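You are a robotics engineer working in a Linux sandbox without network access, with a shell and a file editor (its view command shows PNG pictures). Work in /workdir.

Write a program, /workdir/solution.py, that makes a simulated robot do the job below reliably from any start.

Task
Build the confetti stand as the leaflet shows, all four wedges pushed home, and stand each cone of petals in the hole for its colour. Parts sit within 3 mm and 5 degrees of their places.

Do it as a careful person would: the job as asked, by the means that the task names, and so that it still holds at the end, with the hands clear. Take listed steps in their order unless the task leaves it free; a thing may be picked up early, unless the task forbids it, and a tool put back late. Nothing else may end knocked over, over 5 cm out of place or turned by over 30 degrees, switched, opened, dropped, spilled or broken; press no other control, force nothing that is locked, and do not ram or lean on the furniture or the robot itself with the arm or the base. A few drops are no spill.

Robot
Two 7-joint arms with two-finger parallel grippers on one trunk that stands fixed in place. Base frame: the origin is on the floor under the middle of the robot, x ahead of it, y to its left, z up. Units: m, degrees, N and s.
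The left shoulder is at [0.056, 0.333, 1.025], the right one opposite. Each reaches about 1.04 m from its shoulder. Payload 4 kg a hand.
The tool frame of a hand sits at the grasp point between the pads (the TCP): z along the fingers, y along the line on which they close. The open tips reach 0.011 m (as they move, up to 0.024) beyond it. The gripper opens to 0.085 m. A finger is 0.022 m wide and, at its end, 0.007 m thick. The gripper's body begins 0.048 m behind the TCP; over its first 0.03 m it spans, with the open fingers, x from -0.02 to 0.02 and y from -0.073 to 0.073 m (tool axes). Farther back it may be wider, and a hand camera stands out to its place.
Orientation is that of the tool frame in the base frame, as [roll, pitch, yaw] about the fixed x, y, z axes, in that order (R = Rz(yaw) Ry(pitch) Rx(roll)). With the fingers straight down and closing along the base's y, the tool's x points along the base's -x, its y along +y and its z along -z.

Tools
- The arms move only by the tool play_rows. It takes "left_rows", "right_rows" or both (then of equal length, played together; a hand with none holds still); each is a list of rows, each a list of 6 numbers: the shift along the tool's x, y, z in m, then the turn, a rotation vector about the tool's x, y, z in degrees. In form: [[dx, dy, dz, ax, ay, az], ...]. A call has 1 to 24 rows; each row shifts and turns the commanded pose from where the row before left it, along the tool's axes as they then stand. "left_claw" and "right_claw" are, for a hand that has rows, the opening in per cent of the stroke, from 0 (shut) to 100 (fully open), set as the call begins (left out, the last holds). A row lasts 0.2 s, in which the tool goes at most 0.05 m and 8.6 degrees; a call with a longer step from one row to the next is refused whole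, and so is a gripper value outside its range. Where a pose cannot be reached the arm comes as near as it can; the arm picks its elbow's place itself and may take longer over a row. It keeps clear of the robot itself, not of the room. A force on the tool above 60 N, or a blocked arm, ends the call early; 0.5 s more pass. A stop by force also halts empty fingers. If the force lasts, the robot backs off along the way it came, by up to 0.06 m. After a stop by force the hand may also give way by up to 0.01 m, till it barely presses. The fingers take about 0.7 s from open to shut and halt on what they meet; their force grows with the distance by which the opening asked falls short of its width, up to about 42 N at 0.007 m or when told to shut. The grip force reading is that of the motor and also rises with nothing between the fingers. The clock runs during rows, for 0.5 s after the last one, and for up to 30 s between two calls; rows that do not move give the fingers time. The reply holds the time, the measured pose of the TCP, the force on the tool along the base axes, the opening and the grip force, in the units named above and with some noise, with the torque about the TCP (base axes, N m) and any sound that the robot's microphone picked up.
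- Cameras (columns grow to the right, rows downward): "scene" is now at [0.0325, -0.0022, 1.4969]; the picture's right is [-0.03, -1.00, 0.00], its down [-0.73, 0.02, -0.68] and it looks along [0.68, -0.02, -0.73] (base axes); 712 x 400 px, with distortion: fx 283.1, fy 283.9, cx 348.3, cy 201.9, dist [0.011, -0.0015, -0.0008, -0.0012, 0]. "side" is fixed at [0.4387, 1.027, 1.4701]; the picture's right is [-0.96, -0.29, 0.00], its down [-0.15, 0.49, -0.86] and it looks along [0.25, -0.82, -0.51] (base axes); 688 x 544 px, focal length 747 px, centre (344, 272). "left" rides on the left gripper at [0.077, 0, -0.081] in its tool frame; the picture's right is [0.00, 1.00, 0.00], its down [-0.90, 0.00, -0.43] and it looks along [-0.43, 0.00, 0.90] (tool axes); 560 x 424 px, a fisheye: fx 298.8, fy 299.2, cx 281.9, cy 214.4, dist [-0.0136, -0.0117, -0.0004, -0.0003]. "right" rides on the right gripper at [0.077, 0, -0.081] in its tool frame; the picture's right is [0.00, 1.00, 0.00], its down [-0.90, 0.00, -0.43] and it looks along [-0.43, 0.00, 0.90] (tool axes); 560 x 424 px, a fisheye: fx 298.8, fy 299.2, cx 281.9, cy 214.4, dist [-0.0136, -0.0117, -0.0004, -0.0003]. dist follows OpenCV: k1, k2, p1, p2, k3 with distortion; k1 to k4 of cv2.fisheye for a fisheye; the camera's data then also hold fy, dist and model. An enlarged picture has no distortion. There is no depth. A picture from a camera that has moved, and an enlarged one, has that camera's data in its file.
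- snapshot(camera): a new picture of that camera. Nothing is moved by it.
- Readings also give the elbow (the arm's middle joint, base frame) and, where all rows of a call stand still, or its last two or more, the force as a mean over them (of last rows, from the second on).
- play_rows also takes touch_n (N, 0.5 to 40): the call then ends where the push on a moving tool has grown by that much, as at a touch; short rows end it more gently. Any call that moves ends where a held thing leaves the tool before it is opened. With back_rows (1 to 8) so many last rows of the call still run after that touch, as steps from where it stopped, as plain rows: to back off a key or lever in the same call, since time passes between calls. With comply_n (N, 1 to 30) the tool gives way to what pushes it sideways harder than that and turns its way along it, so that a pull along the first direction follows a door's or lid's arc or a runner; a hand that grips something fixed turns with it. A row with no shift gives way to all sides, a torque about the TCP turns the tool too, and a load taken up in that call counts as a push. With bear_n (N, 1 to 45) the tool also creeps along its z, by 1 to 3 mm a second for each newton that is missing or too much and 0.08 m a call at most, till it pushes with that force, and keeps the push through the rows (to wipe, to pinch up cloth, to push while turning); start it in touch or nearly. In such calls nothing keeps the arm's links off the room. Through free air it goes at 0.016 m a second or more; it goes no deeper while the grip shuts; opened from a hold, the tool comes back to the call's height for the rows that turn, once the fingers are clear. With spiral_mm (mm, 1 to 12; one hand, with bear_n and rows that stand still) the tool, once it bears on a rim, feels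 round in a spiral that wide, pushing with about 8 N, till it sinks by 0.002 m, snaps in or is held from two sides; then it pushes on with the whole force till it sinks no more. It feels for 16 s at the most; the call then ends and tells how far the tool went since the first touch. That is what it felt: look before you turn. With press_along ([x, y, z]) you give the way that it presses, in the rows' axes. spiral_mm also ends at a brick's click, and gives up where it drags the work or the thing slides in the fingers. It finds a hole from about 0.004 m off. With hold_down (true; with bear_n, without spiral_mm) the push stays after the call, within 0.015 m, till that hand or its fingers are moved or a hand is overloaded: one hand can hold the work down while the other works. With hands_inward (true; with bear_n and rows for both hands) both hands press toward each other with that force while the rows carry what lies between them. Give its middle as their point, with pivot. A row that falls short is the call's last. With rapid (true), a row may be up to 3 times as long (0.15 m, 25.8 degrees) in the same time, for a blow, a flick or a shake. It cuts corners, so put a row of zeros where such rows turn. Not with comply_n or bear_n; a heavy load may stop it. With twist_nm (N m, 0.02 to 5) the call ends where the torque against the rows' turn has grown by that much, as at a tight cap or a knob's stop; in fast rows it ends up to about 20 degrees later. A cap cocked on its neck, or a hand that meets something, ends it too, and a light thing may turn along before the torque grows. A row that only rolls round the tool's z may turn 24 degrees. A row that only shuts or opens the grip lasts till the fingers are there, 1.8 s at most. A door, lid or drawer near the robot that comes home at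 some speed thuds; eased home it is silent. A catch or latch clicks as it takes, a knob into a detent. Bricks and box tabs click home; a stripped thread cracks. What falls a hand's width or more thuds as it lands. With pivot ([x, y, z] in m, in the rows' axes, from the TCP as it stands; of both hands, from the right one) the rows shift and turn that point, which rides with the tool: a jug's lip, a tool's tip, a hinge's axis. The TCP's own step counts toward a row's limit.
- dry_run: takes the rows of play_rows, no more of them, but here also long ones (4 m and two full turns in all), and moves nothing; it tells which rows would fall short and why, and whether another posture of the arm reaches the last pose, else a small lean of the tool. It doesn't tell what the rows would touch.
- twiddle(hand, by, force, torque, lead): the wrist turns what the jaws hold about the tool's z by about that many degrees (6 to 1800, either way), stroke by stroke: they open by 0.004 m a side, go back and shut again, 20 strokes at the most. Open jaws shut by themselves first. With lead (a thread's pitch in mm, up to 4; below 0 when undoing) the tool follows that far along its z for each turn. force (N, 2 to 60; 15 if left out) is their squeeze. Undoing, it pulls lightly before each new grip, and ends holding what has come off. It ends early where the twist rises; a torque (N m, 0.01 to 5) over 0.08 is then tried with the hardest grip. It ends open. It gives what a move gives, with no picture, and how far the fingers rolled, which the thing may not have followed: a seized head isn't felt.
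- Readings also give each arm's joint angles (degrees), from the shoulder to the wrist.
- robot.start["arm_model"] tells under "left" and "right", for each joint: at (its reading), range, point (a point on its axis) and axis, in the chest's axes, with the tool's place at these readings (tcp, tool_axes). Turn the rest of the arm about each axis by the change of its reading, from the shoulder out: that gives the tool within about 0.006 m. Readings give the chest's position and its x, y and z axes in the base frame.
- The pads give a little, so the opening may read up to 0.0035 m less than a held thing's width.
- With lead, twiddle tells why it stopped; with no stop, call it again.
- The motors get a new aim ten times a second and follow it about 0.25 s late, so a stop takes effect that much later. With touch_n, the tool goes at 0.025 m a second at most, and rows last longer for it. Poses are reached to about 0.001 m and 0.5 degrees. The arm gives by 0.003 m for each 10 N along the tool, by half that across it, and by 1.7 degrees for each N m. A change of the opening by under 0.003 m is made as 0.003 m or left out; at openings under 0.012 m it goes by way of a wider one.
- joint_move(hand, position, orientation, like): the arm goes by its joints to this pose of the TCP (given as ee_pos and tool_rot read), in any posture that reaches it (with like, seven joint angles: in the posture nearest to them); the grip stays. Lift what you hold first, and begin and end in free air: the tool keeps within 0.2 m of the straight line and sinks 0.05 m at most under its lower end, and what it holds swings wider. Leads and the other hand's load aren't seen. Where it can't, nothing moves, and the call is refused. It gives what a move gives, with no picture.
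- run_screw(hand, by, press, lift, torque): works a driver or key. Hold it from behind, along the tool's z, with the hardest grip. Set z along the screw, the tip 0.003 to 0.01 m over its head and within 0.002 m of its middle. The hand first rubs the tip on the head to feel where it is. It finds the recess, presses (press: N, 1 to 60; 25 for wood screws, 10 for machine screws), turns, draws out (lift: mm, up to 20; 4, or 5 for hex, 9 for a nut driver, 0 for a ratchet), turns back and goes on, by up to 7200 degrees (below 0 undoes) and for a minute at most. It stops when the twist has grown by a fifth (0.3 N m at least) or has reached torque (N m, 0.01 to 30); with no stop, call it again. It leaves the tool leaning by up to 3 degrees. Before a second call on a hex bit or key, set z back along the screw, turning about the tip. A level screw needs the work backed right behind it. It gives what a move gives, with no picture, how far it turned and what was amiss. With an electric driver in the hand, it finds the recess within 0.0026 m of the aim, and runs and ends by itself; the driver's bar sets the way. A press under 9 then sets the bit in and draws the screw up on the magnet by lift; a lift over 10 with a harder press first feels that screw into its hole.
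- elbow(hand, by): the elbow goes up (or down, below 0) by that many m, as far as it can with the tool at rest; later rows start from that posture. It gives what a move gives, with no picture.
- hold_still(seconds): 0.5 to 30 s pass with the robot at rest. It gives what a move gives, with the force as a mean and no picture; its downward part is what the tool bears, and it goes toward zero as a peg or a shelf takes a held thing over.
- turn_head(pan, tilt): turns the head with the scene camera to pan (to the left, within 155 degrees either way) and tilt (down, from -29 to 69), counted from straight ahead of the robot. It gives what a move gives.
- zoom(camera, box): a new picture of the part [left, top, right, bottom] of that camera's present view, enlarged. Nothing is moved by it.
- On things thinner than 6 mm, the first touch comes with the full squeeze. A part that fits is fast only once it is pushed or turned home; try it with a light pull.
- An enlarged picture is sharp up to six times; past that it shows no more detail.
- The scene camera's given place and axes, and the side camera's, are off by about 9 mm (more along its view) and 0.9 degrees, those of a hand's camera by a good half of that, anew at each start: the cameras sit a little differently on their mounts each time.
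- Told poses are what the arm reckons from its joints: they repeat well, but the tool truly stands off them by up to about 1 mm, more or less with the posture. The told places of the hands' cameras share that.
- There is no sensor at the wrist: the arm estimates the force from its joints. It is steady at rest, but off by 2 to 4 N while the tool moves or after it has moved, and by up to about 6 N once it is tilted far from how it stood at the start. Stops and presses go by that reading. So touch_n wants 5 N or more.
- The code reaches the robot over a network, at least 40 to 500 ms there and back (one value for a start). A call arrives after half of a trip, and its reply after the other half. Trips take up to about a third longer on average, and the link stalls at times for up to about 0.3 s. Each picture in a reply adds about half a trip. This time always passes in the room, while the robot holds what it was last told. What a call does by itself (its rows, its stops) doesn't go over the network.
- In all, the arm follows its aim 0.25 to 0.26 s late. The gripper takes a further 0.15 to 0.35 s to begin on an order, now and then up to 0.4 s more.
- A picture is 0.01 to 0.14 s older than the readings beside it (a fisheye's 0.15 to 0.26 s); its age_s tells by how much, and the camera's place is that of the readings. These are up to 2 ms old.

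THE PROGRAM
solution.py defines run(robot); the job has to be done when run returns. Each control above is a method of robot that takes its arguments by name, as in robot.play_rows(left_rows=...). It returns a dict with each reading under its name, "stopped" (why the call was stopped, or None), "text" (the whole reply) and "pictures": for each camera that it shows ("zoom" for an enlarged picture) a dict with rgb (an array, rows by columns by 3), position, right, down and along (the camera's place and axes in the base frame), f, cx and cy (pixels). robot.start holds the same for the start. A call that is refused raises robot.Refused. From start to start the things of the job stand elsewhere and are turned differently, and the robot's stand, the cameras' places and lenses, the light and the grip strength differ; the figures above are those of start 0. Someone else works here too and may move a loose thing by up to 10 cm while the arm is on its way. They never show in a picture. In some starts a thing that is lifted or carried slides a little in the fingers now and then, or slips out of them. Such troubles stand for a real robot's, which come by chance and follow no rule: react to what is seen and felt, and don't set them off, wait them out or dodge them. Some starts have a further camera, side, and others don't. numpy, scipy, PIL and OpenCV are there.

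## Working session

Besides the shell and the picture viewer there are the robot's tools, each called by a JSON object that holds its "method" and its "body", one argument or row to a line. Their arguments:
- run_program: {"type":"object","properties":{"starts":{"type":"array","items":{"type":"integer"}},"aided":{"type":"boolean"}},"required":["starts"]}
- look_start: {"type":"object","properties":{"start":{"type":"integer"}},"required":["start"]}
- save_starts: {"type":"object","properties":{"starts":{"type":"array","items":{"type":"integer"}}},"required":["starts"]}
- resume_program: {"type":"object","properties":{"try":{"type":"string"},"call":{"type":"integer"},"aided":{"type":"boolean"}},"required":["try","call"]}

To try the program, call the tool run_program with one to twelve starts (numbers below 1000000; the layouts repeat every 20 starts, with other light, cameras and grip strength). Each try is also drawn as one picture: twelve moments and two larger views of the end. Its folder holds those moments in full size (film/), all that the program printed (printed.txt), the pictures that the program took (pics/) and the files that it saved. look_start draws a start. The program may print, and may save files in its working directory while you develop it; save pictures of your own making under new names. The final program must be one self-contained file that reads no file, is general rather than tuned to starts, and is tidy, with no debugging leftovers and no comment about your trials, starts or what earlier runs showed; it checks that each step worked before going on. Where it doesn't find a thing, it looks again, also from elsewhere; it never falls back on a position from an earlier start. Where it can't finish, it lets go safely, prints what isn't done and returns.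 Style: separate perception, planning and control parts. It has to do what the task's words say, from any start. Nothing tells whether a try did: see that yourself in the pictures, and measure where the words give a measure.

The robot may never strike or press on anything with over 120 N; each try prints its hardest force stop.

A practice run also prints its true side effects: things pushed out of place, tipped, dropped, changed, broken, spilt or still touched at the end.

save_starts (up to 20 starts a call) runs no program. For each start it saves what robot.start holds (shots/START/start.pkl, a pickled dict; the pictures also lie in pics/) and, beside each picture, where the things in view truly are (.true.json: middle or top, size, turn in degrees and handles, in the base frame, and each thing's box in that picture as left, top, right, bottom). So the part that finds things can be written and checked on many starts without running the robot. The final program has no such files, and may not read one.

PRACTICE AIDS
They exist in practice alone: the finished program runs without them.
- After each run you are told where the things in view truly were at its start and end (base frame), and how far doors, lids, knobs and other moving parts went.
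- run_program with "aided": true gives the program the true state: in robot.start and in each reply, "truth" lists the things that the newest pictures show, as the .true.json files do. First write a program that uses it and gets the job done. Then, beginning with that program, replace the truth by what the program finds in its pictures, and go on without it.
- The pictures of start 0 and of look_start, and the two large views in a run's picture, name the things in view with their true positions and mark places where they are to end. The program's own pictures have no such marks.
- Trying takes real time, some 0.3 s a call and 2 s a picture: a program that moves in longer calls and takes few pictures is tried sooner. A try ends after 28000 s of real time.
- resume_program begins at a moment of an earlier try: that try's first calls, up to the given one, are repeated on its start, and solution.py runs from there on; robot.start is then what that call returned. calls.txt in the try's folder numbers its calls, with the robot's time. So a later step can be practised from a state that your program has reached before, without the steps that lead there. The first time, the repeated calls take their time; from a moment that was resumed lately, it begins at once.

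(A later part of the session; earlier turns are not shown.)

```bash
cd /workdir/dev; cat p2_perception.py p2b_finding.py
```

```text
# ======================================================================================
# Perception: pictures, and fitting models to their edges
# ======================================================================================

def camera_pose(picture):
    axes = np.array([picture[key] for key in ("right", "down", "along")]).T
    return pose(Rotation.from_matrix(axes).as_matrix(), picture["position"])


def sight_lengths(eye, rays, spheres):
    """How far each ray from the eye goes before one of the spheres blocks it."""
    middles = spheres[:, :3] - eye
    slack = np.sum(middles ** 2, 1) - (spheres[:, 3] + MM) ** 2
    along = rays @ middles[slack > 0].T
    return np.where(along > np.sqrt(slack[slack > 0]), along, np.inf).min(1, initial=np.inf)


class View:
    """An enlarged picture, the place of its camera, and how far it sees past the robot."""
    CELL, BORDER, DIRECTIONS = 6, 5, 8

    def __init__(self, camera, picture, offset, mount, robot_spheres):
        self.camera, self.rgb = camera, picture["rgb"]
        self.told = camera_pose(picture)
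        self.T = offset @ self.told @ mount
        self.f, self.centre = picture["f"], np.array([picture["cx"], picture["cy"]]) - 0.5
        self.size = np.array(self.rgb.shape[1::-1])
        cells = np.stack(np.meshgrid(*(np.arange(self.CELL / 2, n + self.CELL, self.CELL) for n in self.size)), -1)
        lengths = sight_lengths(self.T[:3, 3], self.rays(cells.reshape(-1, 2)), robot_spheres)
        self.sight = cv2.erode(lengths.reshape(cells.shape[:2]).astype(np.float32), np.ones((3, 3)))
        self.explained = np.zeros(self.rgb.shape[:2], np.uint8)
        self.cache = {}

    def rays(self, pixels):
        return unit(np.c_[(pixels - self.centre) / self.f, np.ones(len(pixels))]) @ self.T[:3, :3].T

    def project(self, points):
        local = apply(inverse(self.T), points)
        return local[..., :2] / np.maximum(local[..., 2:], MM) * self.f + self.centre

    def range(self, points):
        return np.linalg.norm(points - self.T[:3, 3], axis=-1)

    def shows(self, points):
        """Whether each point is in the picture and not behind the robot."""
        pixels = self.project(points)
        inside = np.all((pixels > self.BORDER) & (pixels < self.size - 1 - self.BORDER), 1)
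        cells = (np.clip(pixels, 0, self.size - 1) // self.CELL).astype(int)
        return inside & (self.range(points) < self.sight[cells[:, 1], cells[:, 0]])

    def sample(self, pixels, blur=1):
        """The colours at an array of rows of pixels."""
        if blur not in self.cache:
            self.cache[blur] = cv2.GaussianBlur(self.rgb.astype(np.float32), (0, 0), 0.7 * blur)
        return cv2.remap(self.cache[blur], pixels.astype(np.float32), None, cv2.INTER_LINEAR,
                         borderMode=cv2.BORDER_REPLICATE)

    def explain(self, things):
        """Keeps the edges of these things out of later searches."""
        for thing in things:
            radius = max(2, round(1.3 * MM * self.f / self.range(thing.middle)))
            for pixel in visible_edges(self, thing, things, 4000)[1].round().astype(int).tolist():
                cv2.circle(self.explained, pixel, radius, 1, -1)
        self.cache = {}

    def nearness(self, tolerance):
        """By direction, row and column: the nearness to an edge that runs that way, less what chance gives."""
        if ("nearness", tolerance) not in self.cache:
            image = cv2.GaussianBlur(np.log(self.rgb.astype(np.float32) + 25), (0, 0), 1.0) * 1000
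            dx, dy = cv2.Sobel(image, -1, 1, 0), cv2.Sobel(image, -1, 0, 1)
            strongest = np.argmax(dx ** 2 + dy ** 2, 2)[..., None]
            dx, dy = (np.take_along_axis(d, strongest, 2)[..., 0] for d in (dx, dy))
            floor = max(160.0, 2.5 * np.median(np.hypot(dx, dy)))
            edges = cv2.Canny(dx.astype(np.int16), dy.astype(np.int16), floor, 1.8 * floor, L2gradient=True) > 0
            edges &= self.explained == 0
            turns = np.arctan2(dx, -dy) / np.pi * self.DIRECTIONS
            maps = []
            for k in range(self.DIRECTIONS):
                alike = np.abs((turns - k + self.DIRECTIONS / 2) % self.DIRECTIONS - self.DIRECTIONS / 2) < 0.9
                distance = cv2.distanceTransform((~(edges & alike)).astype(np.uint8), cv2.DIST_L2, 3)
                near = np.exp(-0.5 * np.minimum(distance / tolerance, 10) ** 2)
                maps.append(near - 0.8 * cv2.blur(near, (12 * tolerance,) * 2))
            self.cache["nearness", tolerance] = np.pad(maps, ((0, 0), (1, 1), (1, 1)))
        return self.cache["nearness", tolerance]


def visible_edges(view, thing, scenery, limit):
    """Points on the thing's edges that the view should show (thing's frame), their pixels and their directions."""
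    shape = thing.shape
    to_eye = unit(apply(inverse(thing.T), view.T[:3, 3]) - shape.points)
    a, b = np.sum(to_eye * shape.face_a, 1), np.sum(to_eye * shape.face_b, 1)
    sharp = np.sum(shape.face_a * shape.face_b, 1) < 0.9
    chosen = np.flatnonzero(np.where(sharp, np.maximum(a, b) > 0.05, a * b < 0))
    chosen = chosen[view.shows(apply(thing.T, shape.points[chosen]))][:limit]
    lifted = apply(thing.T, shape.points[chosen] + unit(shape.face_a[chosen] + shape.face_b[chosen]) * 0.3 * MM)
    for other in scenery:
        if len(chosen):
            clear = ~other.shape.hides(other.T, lifted, view.T[:3, 3])
            chosen, lifted = chosen[clear], lifted[clear]
    points = shape.points[chosen]
    pixels = view.project(apply(thing.T, points))
    return points, pixels, unit(view.project(apply(thing.T, points + shape.tangents[chosen] * 0.1 * MM)) - pixels)


class Match:
    """The edges that a view shows within some reach of a thing's model, each as a plane through the camera."""

    def __init__(self, view, thing, scenery, reach):
        self.view, self.thing = view, thing
        self.points, pixels, runs = visible_edges(view, thing, scenery, 400)
        self.count = len(self.points)
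        if not self.count:
            return
        self.pixel = np.median(view.range(apply(thing.T, self.points))) / view.f
        self.noise = np.hypot(0.3 * self.pixel, 0.12 * MM)
        width = max(reach / self.pixel, 2.5)
        stride = int(2 ** max(0, np.ceil(np.log2(width / 12))))
        steps = np.arange(-round(width / stride) - 2, round(width / stride) + 3) * stride
        across = np.c_[-runs[:, 1], runs[:, 0]]
        lines = pixels[:, None] + steps[:, None] * across[:, None]
        profiles = np.mean([view.sample(lines + k * stride * runs[:, None], stride) for k in range(-2, 3)], 0)
        slopes = np.linalg.norm(profiles[:, 2:] - profiles[:, :-2], axis=2) \
            / (np.linalg.norm(profiles.mean(1), axis=1, keepdims=True) + 40)
        inner = slopes[:, 1:-1]
        peaks = np.where((inner >= slopes[:, :-2]) & (inner >= slopes[:, 2:]), inner, 0)
        best = np.argmax(np.sqrt(peaks) * np.exp(-0.5 * (steps[2:-2] / (0.7 * width)) ** 2), 1)
        before, at, after = (slopes[np.arange(self.count), best + k] for k in range(3))
        fine = np.clip(0.5 * (before - after) / np.minimum(before - 2 * at + after, -1e-9), -1, 1)
        found = pixels + (steps[2:-2][best] + fine * stride)[:, None] * across
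        self.planes = unit(np.c_[across, -np.sum(across * (found - view.centre), 1) / view.f])
        self.strength = np.clip((peaks[np.arange(self.count), best] - 0.015) / 0.045, 0, 1)

    def misses(self):
        return np.sum(apply(inverse(self.view.T) @ self.thing.T, self.points) * self.planes, 1)

    def hits(self):
        return np.sum(np.minimum(2 * self.strength, 1) * (np.abs(self.misses()) < 2.5 * self.noise))


class Freedom:
    """A way in which things or views may move together in a fit.

    The spread is what is expected along and about the axes of the frame (mm and degrees; 0 locks an axis).
    The frame is anything with a pose T; left out, each item moves in its own.
    """

    def __init__(self, items, spread, frame=None):
        self.items, self.frame, self.moved = list(items), frame, np.eye(4)
        self.expect(spread)

    def expect(self, spread):
        self.spread = np.r_[np.array(spread[:3]) * MM, np.radians(spread[3:])]

    def used(self):
        """How far it has moved, counted in spreads."""
        return np.r_[self.moved[:3, 3], rotvec(self.moved[:3, :3])] / np.where(self.spread > 0, self.spread, np.inf)

    def slopes(self, match):
        """How the misses of a match change with each of the six axes."""
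        slopes = np.zeros((match.count, 6))
        for item, sign in ((match.thing, 1), (match.view, -1)):
            if item in self.items:
                to_frame = inverse((self.frame or item).T)
                normals = match.planes @ (to_frame @ match.view.T)[:3, :3].T
                slopes += sign * np.c_[normals, np.cross(apply(to_frame @ match.thing.T, match.points), normals)]
        return slopes * self.spread

    def move(self, change):
        self.moved = self.moved @ change
        for item, frame in [(item, (self.frame or item).T) for item in self.items]:
            item.T = frame @ change @ inverse(frame) @ item.T


def adjust(views, things, freedoms, scenery, reaches=(4, 2.5, 1.5, 0.8)):
    """Moves the freedoms till the things' edges lie on those in the views, looking ever less far (mm) for them.

    Returns for each thing the share of its edge points that lie on an edge, and how many are in sight.
    """
    scenery = list(dict.fromkeys([*things, *scenery]))
    matches = []
    for reach in reaches:
        matches = [Match(view, thing, scenery, reach * MM) for view in views for thing in things]
        matches = [match for match in matches if match.count]
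        for _ in range(3 if freedoms else 0):
            curvature = np.eye(6 * len(freedoms))
            pull = -np.concatenate([freedom.used() for freedom in freedoms])
            for match in matches:
                misses = match.misses()
                slopes = np.hstack([freedom.slopes(match) for freedom in freedoms])
                trust = 1 / (1 + (misses / max(0.5 * reach * MM, 2.5 * match.noise)) ** 2) ** 2
                weights = match.strength * trust * min(0.3, 40 / match.count) / match.noise ** 2
                curvature += slopes.T @ (slopes * weights[:, None])
                pull -= slopes.T @ (weights * misses)
            for freedom, step in zip(freedoms, np.linalg.solve(curvature, pull).reshape(-1, 6)):
                freedom.move(nudge(step * freedom.spread))
    counts = {thing: sum(match.count for match in matches if match.thing is thing) for thing in things}
    return {thing: (sum(match.hits() for match in matches if match.thing is thing) / max(count, 1), count)
            for thing, count in counts.items()}


def search(views, things, frame, span, turn, tolerance, scenery=()):
    """Tries the things all over the xy plane of a frame and turned about its z, as far as span (m) and turn (degrees).

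    Returns the best moves with their scores, the best first.
    """
    line = np.linspace(-span, span, 2 * round(span / tolerance) + 1)
    offsets = np.array([(x, y, 0) for x in line for y in line]) @ frame[:3, :3].T
    radius = max(np.linalg.norm(thing.corners - frame[:3, 3], axis=1).max() for thing in things)
    found = []
    for angle in np.linspace(-turn, turn, 2 * round(np.radians(turn) * radius / (1.6 * tolerance)) + 1):
        move = frame @ pose(rot_z(angle)) @ inverse(frame)
        turned = [Thing(thing.name, thing.shape, move @ thing.T) for thing in things]
        total, count = np.zeros(len(offsets)), 0
        for view in views:
            nearness = view.nearness(max(1, round(0.7 * tolerance * view.f / view.range(frame[:3, 3]))))
            for thing in turned:
                points, _, runs = visible_edges(view, thing, [*turned, *scenery], max(30, 240 // len(things)))
                ways = np.round(np.arctan2(runs[:, 1], runs[:, 0]) / np.pi * view.DIRECTIONS).astype(int)
                pixels = view.project(apply(thing.T, points) + offsets[:, None])
                pixels = np.clip(pixels + 1.5, 0, view.size + 1).astype(int)
                total += nearness[ways % view.DIRECTIONS, pixels[..., 1], pixels[..., 0]].sum(1)
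                count += len(points)
        best = np.argmax(total)
        found.append((total[best] / (count + 20), pose(None, offsets[best]) @ move))
    return sorted(found, key=lambda entry: -entry[0])


# ======================================================================================
# Perception: finding the things
# ======================================================================================

ON_TABLE = (20, 20, 0, 0, 0, 8)                      # spreads for Freedom
ANYHOW = (20, 20, 20, 15, 15, 15)
ARM_ERROR = (0.6, 0.6, 0.6, 0.07, 0.07, 0.07)
TABLE_AREA = np.array(list(itertools.product((0.47, 1.0), (-0.6, 0.6), (TABLE, TABLE + 0.12))))
TABLE_SPOTS = [(x, y) for x in (0.64, 0.94) for y in (-0.45, -0.15, 0.15, 0.45)]


def move_all(things, move):
    for thing in things:
        thing.T = move @ thing.T


def overall(support):
    """The share of all edge points in sight that lie on an edge."""
    return sum(share * count for share, count in support.values()) / (sum(count for _, count in support.values()) + 20)


def sliding(things, spread):
    """The freedom of things that stand together to move about the middle of the first, in level axes."""
    frame = Thing("frame", None, shift(*things[0].middle))
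    return Freedom([frame, *things], spread, frame)


def locate(views, things, spots, span, turn, tolerance, scenery=(), spread=ON_TABLE):
    """Moves things that stand together to where the views show them, if the first is within span of one of the spots.

    Returns the share of their edges that the views bear out there.
    """
    frames, middle, found = [thing.T for thing in things], things[0].middle, []

    def put(move):
        for thing, T in zip(things, frames):
            thing.T = move @ T

    for spot in spots:
        to_spot = shift(*(np.asarray(spot)[:2] - middle[:2]))
        put(to_spot)
        centre = shift(*things[0].middle)
        found += [(score, move @ to_spot) for score, move in search(views, things, centre, span, turn, tolerance, scenery)]
    tried = []
    for _, move in sorted(found, key=lambda entry: -entry[0]):
        gaps = [apart(move @ frames[0], other @ frames[0]) for _, other in tried]
        if len(tried) < 4 and all(distance > 2.5 * tolerance or angle > 25 for distance, angle in gaps):
            put(move)
            centre, size = shift(*things[0].middle), things[0].shape.radius
            move_all(things, search(views, things, centre, 2.1 * tolerance, np.degrees(1.6 * tolerance / size),
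                                    0.3 * tolerance, scenery)[0][1])
            support = adjust(views, things, [sliding(things, spread)], scenery,
                             np.array([0.6, 0.4, 0.25, 0.15]) * tolerance / MM)
            tried.append((overall(support), things[0].T @ inverse(frames[0])))
    share, move = max(tried, key=lambda entry: entry[0])
    put(move)
    return share


def calibrate(views, groups, scenery):
    """Finds how each camera sits on its mount from views of the same groups of things, which it places as well.

    The first group serves as the landmark. Returns the mounts and the share of edges of the group that fits worst.
    """
    things, landmark = [thing for group in groups for thing in group], groups[0]
    for view in views:
        view.T = view.told
    stations = [Freedom([view], (15, 15, 15, 1.2, 1.2, 1.2)) for view in views]
    for view, station in zip(views, stations):
        for span, turn, tolerance in ((0.042, 3, 0.006), (0.008, 1.5, 0.002)):
            move = search([view], landmark, shift(*landmark[0].T[:3, 3]), span, turn, tolerance, scenery)[0][1]
            station.move(inverse(view.T) @ inverse(move) @ view.T)
        adjust([view], landmark, [station], scenery, (7, 5, 3.5, 2.5, 1.5))
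    for group in groups[1:]:
        locate(views, group, [group[0].middle], 0.04, 3, 0.006, scenery=[t for t in scenery if t not in group])
    adjust(views, things, [*stations, *(Freedom(group, (5, 5, 0, 0, 0, 1), group[0]) for group in groups[1:])],
           scenery, (5, 3.5, 2.5, 1.5))
    for view, station in zip(views, stations):
        station.expect(np.array(ARM_ERROR) / (20 if view.camera == "scene" else 1))
    mounts = {view.camera: np.eye(4) for view in views}
    for _ in range(2):
        cameras = {camera: Freedom([view for view in views if view.camera == camera], (10, 10, 10, 1, 1, 1))
                   for camera in mounts}
        places = [Freedom(group, (30, 30, 0, 0, 0, 3), group[0]) for group in groups]
        play = [Freedom([thing], (0.4, 0.4, 0.1, 0, 0, 0.15)) for group in groups for thing in group[1:]]
        support = adjust(views, things, [*cameras.values(), *stations, *places, *play], scenery, (2.5, 1.5, 0.8))
        mounts = {camera: mounts[camera] @ freedom.moved for camera, freedom in cameras.items()}
        for view in views:
            view.T = view.told @ mounts[view.camera]
        stations = [Freedom([view], ARM_ERROR) for view in views if view.camera != "scene"]
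    return mounts, min(overall({thing: support[thing] for thing in group}) for group in groups)


def locate_fallen(views, thing, starts, spot, span, turn, tolerance, scenery, spread):
    """Like locate for one thing that may lie in any of the ways that the starting poses give."""
    tried = []
    for thing.T in starts:
        locate(views, [thing], [spot], span, turn, tolerance, scenery, spread)
        support = adjust(views, [thing], [sliding([thing], spread)], scenery, (1.5 * tolerance / MM, 2.5, 1.5, 0.8))
        skin = apply(thing.T, thing.shape.skin())
        inside = max(np.mean(distances(skin, other) < MM) for other in scenery if other.name in RESTS)
        tried.append((overall(support) * (inside < 0.4 and skin[:, 2].min() > TABLE - 0.003), thing.T))
    share, thing.T = max(tried, key=lambda entry: entry[0])
    return share


def wedge_spots(view, scenery):
    """Where the view shows red-brown patches of a wedge's size, the likeliest first, each on the top that bears it."""
    colours = np.log(cv2.GaussianBlur(view.rgb.astype(np.float32), (0, 0), 0.8) + 12)
    redness = colours @ np.float32((1, -1.5, 0.5))
    table, known = np.zeros((2, *redness.shape), np.uint8)
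    cv2.fillConvexPoly(table, cv2.convexHull(view.project(TABLE_AREA).round().astype(np.int32)), 1)
    for thing in scenery:
        if thing.name in ("wedge", "cone", "leaflet"):
            cv2.fillConvexPoly(known, cv2.convexHull(view.project(thing.corners).round().astype(np.int32)), 1)
    patches = (redness > np.median(redness[table > 0]) + 0.17) & (table > known)
    _, _, sizes, middles = cv2.connectedComponentsWithStats(cv2.morphologyEx(patches.astype(np.uint8), cv2.MORPH_OPEN,
                                                                             np.ones((2, 2))))
    found, eye = [], view.T[:3, 3]
    for area, ray in zip(sizes[1:, cv2.CC_STAT_AREA], view.rays(middles[1:])):
        heights = np.arange(TABLE + 0.15, TABLE, -MM)
        points = eye + ray * ((heights + 0.007 - eye[2]) / min(ray[2], -0.1))[:, None]
        below = np.min([distances(points - (0, 0, 0.0075), thing) for thing in scenery], 0) < 0
        spot = points[np.argmax(below) if below.any() else -1]
        oddness = abs(np.log(area * (view.range(spot) / view.f / MM) ** 2 / 400))
        if oddness < 1.6 and view.shows(spot[None])[0]:
            found.append((oddness, spot))
    return [spot for _, spot in sorted(found, key=lambda entry: entry[0])]


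def face_sign(views, sign, scenery):
    """Turns the sign's model so that its front is the lettered face. Returns whether a view showed a face well."""
    for view in views:
        facing = unit(apply(inverse(sign.T), view.T[:3, 3]) - SIGN.middle)[0]
        line = apply(sign.T, [np.array([3 * np.sign(facing), y, z]) * MM for z in (24, 30) for y in range(-96, 96, 2)])
        seen = view.shows(line) & ~np.any([thing.shape.hides(thing.T, line, view.T[:3, 3]) for thing in scenery], 0)
        seen = seen[1:] & seen[:-1]
        if abs(facing) > 0.2 and seen.sum() > 80:
            jumps = np.abs(np.diff(np.log(view.sample(view.project(line)[None])[0].sum(1) + 30)))[seen]
            if (np.mean(jumps > 0.15) > 0.1) != (facing < 0):
                sign.T = sign.T @ HALF_TURN
            return True
    return False


def mean_colour(view, T, radius, scenery):
    """The colour of a disc in the xy plane of T, or None where the view doesn't show it."""
    disc = apply(T, [(*point, 0) for share in (0.3, 0.65, 1) for point in circle(0, 0, radius * share, 16)])
    if not view.shows(disc).all() or any(thing.shape.hides(thing.T, disc, view.T[:3, 3]).any() for thing in scenery):
        return None
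    return view.sample(view.project(disc)[None])[0].mean(0)


def sort_colours(colours):
    """Names each colour red, pink or white by how pale it is among the others; None if they don't fall into three."""
    if any(colour is None for colour in colours):
        return None
    paleness = np.array([colour[1] / colour[0] for colour in colours])
    ordered = np.sort(paleness)
    gaps = np.diff(ordered)
    widest = np.argsort(-gaps)
    if gaps[widest[1]] < 1.5 * gaps[widest[2]]:
        return None
    return [("red", "pink", "white")[np.sum(value > ordered[widest[:2]])] for value in paleness]


def read_leaflet(view, leaflet, scenery):
    """The colour that the leaflet's view from above gives for each hole, by (tier, y)."""
    holes = [(tier, y) for tier in TIERS for y in HOLES]
    spots = [np.r_[PLAN_MIDDLE + PLAN_SCALE * np.array([-y, TIERS[tier][0]]), 1] * MM for tier, y in holes]
    names = sort_colours([mean_colour(view, leaflet.T @ pose(SHEET_AXES.T) @ shift(*spot), 0.005, scenery)
                          for spot in spots])
    return names and dict(zip(holes, names))


def read_cones(view, cones):
    names = sort_colours([mean_colour(view, cone.T, 0.012, []) for cone in cones])
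    return names and dict(zip(cones, names))
```

```bash
cd /workdir/dev; cat p3_planning.py
```

```text
# ======================================================================================
# Planning
# ======================================================================================

POSTURES = np.radians([[0, 40, 0, 70, 0, bend, 0] for bend in (40, -40)])    # postures that all others keep close to
EASY = np.radians([100, 130, 80, 150, 110, 115, 125])   # past these angles the arm starts to swing its elbow
HOME = {name: pose(pointing(0, 15), (0.54, y, 1.07)) for name, y in (("left", 0.46), ("right", -0.46))}
HAND_CAMERA = pose(np.array([[0, 1, 0], [-0.9027, 0, -0.4303], [-0.4303, 0, 0.9027]]).T, (0.0767, 0, -0.0812))
TABLE_TOP = Thing("table", Shape([box((-400, 400), (-700, 700), (-40, 0))], spacing=500), shift(0.87, 0, TABLE))


class Chain:
    """The joints of one arm."""

    def __init__(self, start, name):
        model = start["arm_model"][name]
        chest = pose(np.array(start["chest axes"]).T, start["chest position"])
        self.zero, self.limits = np.radians(model["at"]), np.radians(model["range"])
        self.points, self.axes = apply(chest, model["point"]), unit(np.array(model["axis"]) @ chest[:3, :3].T)
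        self.tool = chest @ pose(Rotation.from_matrix(np.array(model["tool_axes"]).T).as_matrix(), model["tcp"])

    def forward(self, q):
        """The tool's pose, and a point on each joint's axis with that axis."""
        T, points, axes = np.eye(4), [], []
        for point, axis, angle in zip(self.points, self.axes, q - self.zero):
            points.append(apply(T, point))
            axes.append(T[:3, :3] @ axis)
            turn = rot(axis * angle)
            T = T @ pose(turn, point - turn @ point)
        return T @ self.tool, np.array(points), np.array(axes)

    def solve(self, goal, q, rounds=6, relaxing=0):
        """The joint angles for a pose, by least motion from q and drawn back to it at first; None if out of reach."""
        rest = q
        for i in range(rounds):
            T, points, axes = self.forward(q)
            miss = np.r_[goal[:3, 3] - T[:3, 3], 0.3 * rotvec(goal[:3, :3] @ T[:3, :3].T)]
            if i >= relaxing and np.linalg.norm(miss) < 0.5 * MM:
                inside = np.all(q > self.limits[:, 0] + 0.05) and np.all(q < self.limits[:, 1] - 0.05)
                return q if inside and q[3] > np.radians(14) else None
            slopes = np.vstack([np.cross(axes, T[:3, 3] - points).T, 0.3 * axes.T])
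            solver = slopes.T @ np.linalg.inv(slopes @ slopes.T + 1e-4 * np.eye(6))
            step = solver @ miss + (i < relaxing) * (np.eye(7) - solver @ slopes) @ (rest - q) * 0.3
            q = np.clip(q + step * min(1, 0.4 / np.abs(step).max()), *self.limits.T)
        return None

    def posture(self, goal):
        """The easiest posture for a pose; None if there is none."""
        found = []
        for rest in POSTURES:
            q = self.solve(goal, rest, 26, 12)
            if q is not None and strain([q]) < -0.3:
                return q
            found += [] if q is None else [q]
        return min(found, key=lambda q: strain([q]), default=None)

    def swing(self, start, q, goal, end, step):
        """The rows of a move from start to goal in which all joints turn evenly from the posture q to the posture end."""
        shares = np.linspace(0, 1, 25)
        poses = [self.forward(q + (end - q) * share)[0] for share in shares]
        first, last = start @ inverse(poses[0]), goal @ inverse(poses[-1])
        gone = np.cumsum([0] + [max(np.divide(apart(a, b), (step, 7.5))) for a, b in zip(poses, poses[1:])])
        return [blend(first, last, share) @ self.forward(q + (end - q) * share)[0]
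                for share in np.interp(easing(gone[-1]) * gone[-1], gone, shares)]

    def paths(self, knots, q, step):
        """Yields the rows and postures of ways through the knots: on straight lines, then with even turns of the joints."""
        legs = list(zip(knots, knots[1:]))
        for straight in (True, False)[:1 + any(apart(a, b)[1] > 20 for a, b in legs)]:
            poses, postures = [], [q]
            for a, b in legs:
                end = None if straight or apart(a, b)[1] <= 20 else self.posture(b)
                rows = stride(a, b, step) if end is None else self.swing(a, postures[-1], b, end, step)
                followed = self.follow(postures[-1], rows)
                if followed is None:
                    break
                poses, postures = poses + rows, postures + followed
            else:
                yield poses, postures[1:]

    def follow(self, q, poses):
        """The postures along a path that starts from q; None if the arm can't follow it."""
        postures = []
        for T in poses:
            last, q = q, self.solve(T, q)
            if q is None or np.abs(q - last).max() > 0.6:
                return None
            postures.append(q)
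        return postures

    def spheres(self, q):
        """The arm from the shoulder to the gripper's body as spheres."""
        T, points, _ = self.forward(q)
        knots = [points[1], points[3], points[5], apply(T, (0, 0, -0.11))]
        middles = np.vstack([np.linspace(a, b, n) for a, b, n in zip(knots, knots[1:], (11, 9, 6))])
        return np.c_[middles, np.repeat([0.056, 0.05, 0.046], (11, 9, 6))]


def strain(postures):
    """How far the postures go past the easy angles. A nearly straight wrist must not be rolled far either."""
    sizes = np.abs(postures)
    return max((sizes - EASY).max(), (sizes[:, 4] - 2 * sizes[:, 5] - np.radians(45)).max())


def placed(T, spheres):
    return np.c_[apply(T, spheres[:, :3]), spheres[:, 3]]


def gap_between(spheres, others):
    return (cdist(spheres[:, :3], others[:, :3]) - others[:, 3] - spheres[:, 3:]).min()


def easing(length):
    """The share that is done after each row of a move that starts and ends gently; at full speed it takes length rows."""
    for count in itertools.count(1):
        speeds = np.minimum(1, np.minimum(np.arange(1, count + 1), np.arange(count, 0, -1)) * 0.4)
        if speeds.sum() >= length:
            return np.cumsum(speeds) / speeds.sum()


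def stride(start, end, step=0.045, turn=8.0):
    """The rows of a straight move."""
    return [blend(start, end, share) for share in easing(max(np.divide(apart(start, end), (step, turn))))]


def looking(target, heading, down, distance, roll=0.0):
    """The tool pose from which its camera sees the target just over the fingers."""
    sight = rot_x(12) @ (0, 0, 1)
    tool = pose(pointing(heading, 90 - down + 25.5 - 12))
    ray = (tool @ HAND_CAMERA)[:3, :3] @ sight
    tool[:3, :3] = rot(ray * np.radians(roll)) @ tool[:3, :3]
    tool[:3, 3] = np.asarray(target) - distance * ray - tool[:3, :3] @ HAND_CAMERA[:3, 3]
    return tool


class Grip:
    """A way to hold a part: the tool's pose and the way out from it in the part's frame, and the openings (mm)."""

    def __init__(self, T, way_out, width, opening, squeeze=0):
        self.T, self.way_out = T, np.array(way_out) * MM
        self.width, self.opening, self.squeeze = width * MM, opening * MM, squeeze * MM

    def _like(self, T, way_out):
        return Grip(T, way_out / MM, self.width / MM, self.opening / MM, self.squeeze / MM)

    def leaving(self, way_out):
        return self._like(self.T, np.array(way_out) * MM)

    def turned(self, turn):
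        return self._like(turn @ self.T, turn[:3, :3] @ self.way_out)

    def mirrored(self):
        """The grip as the other hand would take it."""
        mirror = np.diag([1.0, -1.0, 1.0, 1.0])
        return self._like(mirror @ self.T @ mirror, self.way_out * (1, -1, 1))

    def at(self, part_pose, out=0.0):
        return part_pose @ shift(*self.way_out * out) @ self.T

    def approach(self, part_pose):
        return [self.at(part_pose, out) for out in (1, 0.7, 0.4, 0.2, 0)]


def tool_at(position, heading, lean, roll=0.0):
    return pose(pointing(heading, lean, roll), np.array(position) * MM)


def tip_grip(tip, width, opening, way_out=(0, 0, 35)):
    """The grip with the middle between the fingers' ends at that pose."""
    return Grip(tip @ shift(z=-fingertip(width * MM)), way_out, width, opening)


def edge_grips(spots, width, across, normal, thickness):
    """Grips for a plate that lies flat: by two opposite edges, from either face, the tips just short of the other."""
    grips = []
    for spot, face, roll in itertools.product(spots, (1, -1), (1, -1)):
        y, z = roll * np.array(across), face * np.array(normal)
        tip = pose(np.c_[np.cross(y, z), y, z], (spot + z * (thickness / 2 - 1)) * MM)
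        grips.append(tip_grip(tip, width, width + 13, -45 * z))
    return grips


def side_grip(lean):
    return Grip(tool_at((5, 0, 113), 0, lean), (-35, 0, 45), 9, 32)


def board_grip(y, z, heading=90):
    """By the faces of the rail or the sign, from above."""
    return Grip(tool_at((0, y, z), heading, 25), (0, 0, 55), 5, 24)


def shelf_grip(y, heading=90):
    """By the long edges, from above."""
    return Grip(tool_at((0, y, 7), heading, 10), (0, 0, 50), 56, 69)


def wedge_grip(heading, lean, y=-5.9, width=12, opening=23):
    """By the head's back and front, with one fingertip just over the shank."""
    return tip_grip(tool_at((0, y, 8.7 + 4 * np.tan(np.radians(lean))), heading, lean), width, opening)


def wedge_grips_from_above(up):
    """By two free faces of the head, for a wedge that lies with that axis up."""
    level = WEDGE.resting(up)
    head = apply(level, np.array([0, -5.9, 7.3]) * MM) / MM
    for heading, lean in itertools.product((0, 90, 180, 270), (0, 15)):
        tip = inverse(level) @ tool_at((*head[:2], 3 + 11 * np.sin(np.radians(lean))), heading, lean)
        if abs(tip[1, 1]) < 0.5:
            yield tip_grip(tip, np.abs(tip[:3, 1]) @ (15.4, 0, 14.6), 26, 35 * np.array(up))


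def wedge_grips_to_tip(up):
    """The axis that is up once a wedge has been tipped from that one toward upright, and grips that can do it."""
    if up[0]:
        after, tip, width = UPRIGHT, tool_at((2.3 * up[0], -5.9, 10.4), 90 + 90 * up[0], 45), 12
    elif up[1]:
        after, tip, width = UPRIGHT, tool_at((0, -2.5, 7), -90, 45), 15.4
    else:
        after, tip, width = (0, 1, 0), tool_at((0, -4.8, 5.3), -90, 135), 15.4
    return after, [tip_grip(tip @ pose(rot_z(roll)), width, width + 9, 35 * np.array(up)) for roll in (0, 180)]


def cone_grip(heading, lean):
    """By the rim, closing only as far as the paper bears."""
    return Grip(tool_at((0, 0, 0), heading, lean) @ shift(z=-0.008), (0, 0, 50), 41.5, 53, 40.8)


class Handling:
    """How a kind of plate is fitted.

    It goes in with the given hand and grip, or their mirror image; the spare grips only pick it up to hand it over.
    Its seat takes it for the depth at the joints, and it is lined up to the tolerance (all mm, in its frame).
    """

    def __init__(self, hand, grip, spares, depth, joints, tolerance):
        self.uses = [(hand, grip), ("left" if hand == "right" else "right", grip.mirrored())]
        self.spares, self.depth, self.joints, self.tolerance = spares, depth * MM, np.array(joints) * MM, tolerance


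def board_spares(height):
    return [board_grip(y, z, heading) for y, z, heading in itertools.product((-85, 85), [height], (90, -90))] \
        + edge_grips([(0, y, height / 2) for y in (-85, 85, -45, 45)], height, (0, 0, 1), (1, 0, 0), 5)


HANDLING = {
    "side": Handling("right", side_grip(50),
                     edge_grips([(78.1, 0, 152), (31, 0, 141), (-34, 0, 101)], 24, (1, 0, 0), (0, 1, 0), 9)
                     + [Grip(tool_at((78, 0, 175), heading, lean), (0, 0, 50), 9, 28)
                        for lean in (0, 30) for heading in (0, 180)],
                     TENON_DEPTH, [(0, 0, -5)], (1.5, 1.5, 2.5)),
    "rail": Handling("right", board_grip(-10, 40), board_spares(30), 26, [(0, -SPAN, 0), (0, SPAN, 0)], (1.3, 1.2, 2.5)),
    "shelf": Handling("left", Grip(tool_at((-21, 24, -4.5), 0, 90, -90), (-50, 0, 0), 9, 22),
                      [shelf_grip(y, heading) for y in (-80, 80) for heading in (90, -90)]
                      + edge_grips([(0, y, -4.5) for y in (-72, 72)], 56, (1, 0, 0), (0, 0, 1), 9),
                      TAB_HEIGHT, [(0, -SPAN, -9), (0, SPAN, -9)], (1.5, 0.5, 2)),
    "sign": Handling("left", Grip(tool_at((0, 10, 26), 0, 82, -90) @ shift(z=-0.010), (-50, 0, 0), 52, 63),
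                     board_spares(52), 25.6, [(0, -SPAN, 0), (0, SPAN, 0)], (1.3, 1.2, 2.5)),
}

# Where the middle of a part may be when it changes hands, and how it may be turned there, the least turned first.
MEETING_SPOTS = [(0.67, 0, 0.967), (0.58, 0, 1.0)]
MEETING_TURNS = sorted((rot_z(yaw) @ rot_y(pitch) @ rot_x(roll) for yaw in range(-135, 181, 45)
                        for pitch in (0, -45, 45) for roll in (0, -45, 45, -90, 90)), key=lambda turn: -np.trace(turn))


class Planner:
    """Finds poses and routes that keep an arm and its load clear of the things and of the other arm."""
    MARGIN, ARMS_APART = 0.02, 0.015

    def __init__(self, arms, things):
        self.arms, self.things = arms, things
        self.random = np.random.default_rng(0)

    def other(self, arm):
        return next(other for other in self.arms if other is not arm)

    def room(self, arm, poses, postures, gap, load=None, ignore=(), alone=False):
        """The clearance at each pose. The load is a shape with its pose in the tool frame."""
        hand = hand_spheres(gap)
        if load is not None:
            skin = apply(load[1], load[0].skin())
            hand = np.vstack([hand, np.c_[skin, np.zeros(len(skin))]])
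        spheres = np.vstack([np.vstack([placed(T, hand), arm.chain.spheres(q)]) for T, q in zip(poses, postures)])
        obstacles = [thing for thing in [TABLE_TOP, *self.things] if thing is not arm.held and thing not in ignore]
        room = np.min([distances(spheres[:, :3], thing) for thing in obstacles], 0) - spheres[:, 3]
        if not alone:
            body = self.other(arm).spheres()
            near = np.flatnonzero(np.all((spheres[:, :3] > body[:, :3].min(0) - 0.16)
                                         & (spheres[:, :3] < body[:, :3].max(0) + 0.16), 1))
            between = (cdist(spheres[near, :3], body[:, :3]) - body[:, 3]).min(1) - spheres[near, 3]
            room[near] = np.minimum(room[near], between - self.ARMS_APART)
        return room.reshape(len(poses), -1).min(1)

    def ease(self, arm, poses, gap, ignore=()):
        """How well the arm gets through some poses that follow each other closely, the other arm left aside:
        the least clearance, up to 4 mm, less something for a strained posture. Over 0 will do."""
        first = arm.chain.posture(poses[0])
        postures = None if first is None else arm.chain.follow(first, poses)
        if postures is None:
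            return -1.0
        room = self.room(arm, poses, postures, gap, None, ignore, alone=True).min()
        return min(room, 4 * MM) - 5 * MM * max(0, strain(postures) + 0.3)

    def fit(self, arm, grip, part, part_pose, opening=None):
        """The ease with which the arm gets at the part, were it at that pose."""
        if grip.at(part_pose)[2, 2] > 0.35:
            return -1.0
        return self.ease(arm, grip.approach(part_pose), opening or grip.opening, ignore=[part])

    def pick(self, parts, uses, seat):
        """The first of the uses (arm, grip) that can take one of the parts as it is, with that part and its pose.

        Earlier parts are preferred, and poses that have to turn less on the way to the seat.
        """
        for arm, grip in uses:
            options = [(min(ease, 3 * MM) - 0.3 * MM * k - 5e-6 * apart(part.T @ turn, seat)[1], part, part.T @ turn)
                       for k, part in enumerate(parts) for turn in SYMMETRIES[part.name]
                       if (ease := self.fit(arm, grip, part, part.T @ turn)) > 0]
            if options:
                return arm, grip, *max(options, key=lambda option: option[0])[1:]
        return None

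    def pick_to_pass(self, parts, uses, spares):
        """Like pick, for a grip from which the part can be handed over to one of the uses."""
        for least in (1.5 * MM, 0):
            for (taker, _), part in itertools.product(uses, parts):
                arm = self.other(taker)
                for grip in spares:
                    if self.fit(arm, grip, part, part.T) > least and any(self.meetings(arm, grip, part, uses)):
                        return arm, grip, part, part.T
        return None

    def meetings(self, giver, giving, part, uses):
        """Yields ways to pass a part to the other hand: its grip, the turn of the part's frame, and that frame's pose."""
        taker = self.other(giver)

        def body(arm, grip, T):
            tool = grip.at(T)
            if tool[0, 2] < -0.35 or tool[1, 2] * np.sign(HOME[arm.name][1, 3]) > 0.5 or self.fit(arm, grip, part, T) <= 0:
                return None
            return np.vstack([placed(tool, hand_spheres(grip.opening)), arm.chain.spheres(arm.chain.posture(tool)),
                              placed(grip.at(T, 1), hand_spheres(grip.opening))])

        for rotation, spot in itertools.product(MEETING_TURNS, MEETING_SPOTS):
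            T = pose(rotation, spot - rotation @ part.shape.middle)
            for taking in (grip for arm, grip in uses if arm is taker):
                receiving = body(taker, taking, T)
                for turn in SYMMETRIES[part.name] if receiving is not None else ():
                    passing = body(giver, giving.turned(inverse(turn)), T)
                    if passing is not None and gap_between(passing, receiving) > self.ARMS_APART + 2 * MM:
                        yield taking, turn, T

    def route(self, arm, goal, step, gap):
        """The rows of a clear way from where the arm is to the goal; None if there is none."""
        load = None if arm.held is None else (arm.held.shape, arm.grip)
        end = arm.chain.posture(goal)
        if end is None or self.room(arm, [goal], [end], gap, load)[0] < 0:
            return None
        unavoidable, found = max(strain([arm.q, end]), -0.4), []
        for vias in self._detours(arm, goal):
            for poses, postures in arm.chain.paths([arm.T, *vias, goal], arm.q, step):
                if self._spills(arm, poses):
                    continue
                room = self.room(arm, [arm.T, *poses], [arm.q, *postures], gap, load)
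                gone = np.cumsum([apart(a, b)[0] for a, b in zip([arm.T, *poses], poses)])
                wanted = np.minimum(room[0] + 0.1 * gone, max(room[-1], 2 * MM) + 0.1 * (gone[-1] - gone)) - 2 * MM
                if np.all(room[1:] >= np.minimum(wanted, self.MARGIN)):
                    excess = max(0, strain(postures) - unavoidable) \
                        + max(0, strain(postures[-1:]) - max(strain([end]), -0.4))
                    found.append((excess + 0.01 * len(poses), poses))
                    if excess < 0.2:
                        return poses
            if len(found) > 5:
                break
        return min(found, key=lambda entry: entry[0])[1] if found else None

    @staticmethod
    def _spills(arm, poses):
        """Whether a cone would lean further on the way than at its ends."""
        if arm.held is None or arm.held.name != "cone":
            return False
        upright = [(T @ arm.grip)[2, 2] for T in [arm.T, *poses]]
        return min(upright) < min(upright[0], upright[-1]) - 0.03

    def _detours(self, arm, goal):
        start = arm.T
        yield []
        for height in max(start[2, 3], goal[2, 3]) + np.array([0.0, 0.04, 0.09, 0.15]):
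            for back, nearer in ((0, 0), (0.06, 0), (0, 0.09)):
                ends = [T @ shift(z=-back) for T in (start, goal)]
                over = [shift(-nearer * (T[0, 3] > 0.7), 0, max(0, height - T[2, 3])) @ T for T in ends]
                knots = [start, ends[0], *over, ends[1], goal]
                yield [b for a, b in zip(knots, knots[1:-1]) if apart(a, b)[0] > 2 * MM and apart(b, goal)[0] > 2 * MM]
        for attempt in range(80):
            ends = [pose(None, self.random.uniform((-0.1, -0.04, 0), (0, 0.04, 0.15))) @ T for T in (start, goal)]
            middle = blend(blend(start, goal, self.random.uniform(0.3, 0.7)), HOME[arm.name], self.random.uniform())
            yield [ends[0], middle, ends[1]] if attempt % 2 else ends

    def viewpoint(self, arm, target, choices, eyes=()):
        """The first of the choices (heading, angle down, distance) from which the arm has a free sight of the target
        and leaves that of the other eyes free."""
        for choice in choices:
            T = looking(target, *choice)
            postures = arm.chain.follow(arm.q, stride(arm.T, T, 0.06, 10))
            if postures is None or strain(postures) > 0 or self.room(arm, [T], postures[-1:], arm.gap)[0] < self.MARGIN:
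                continue
            q = postures[-1]
            body = np.vstack([placed(T, hand_spheres(arm.gap)), arm.chain.spheres(q)])
            worker = self.other(arm)
            if gap_between(body, worker.spheres()) < 0.06 \
                    or (worker.held and (distances(body[:, :3], worker.held) - body[:, 3]).min() < 0.05):
                continue
            sights = [((T @ HAND_CAMERA)[:3, 3], worker.spheres()), *((eye, body) for eye in eyes)]
            if all(sight_lengths(eye, unit(target - eye)[None], spheres + (0, 0, 0, 0.008))[0]
                   > np.linalg.norm(target - eye) for eye, spheres in sights):
                return T
        return None
```

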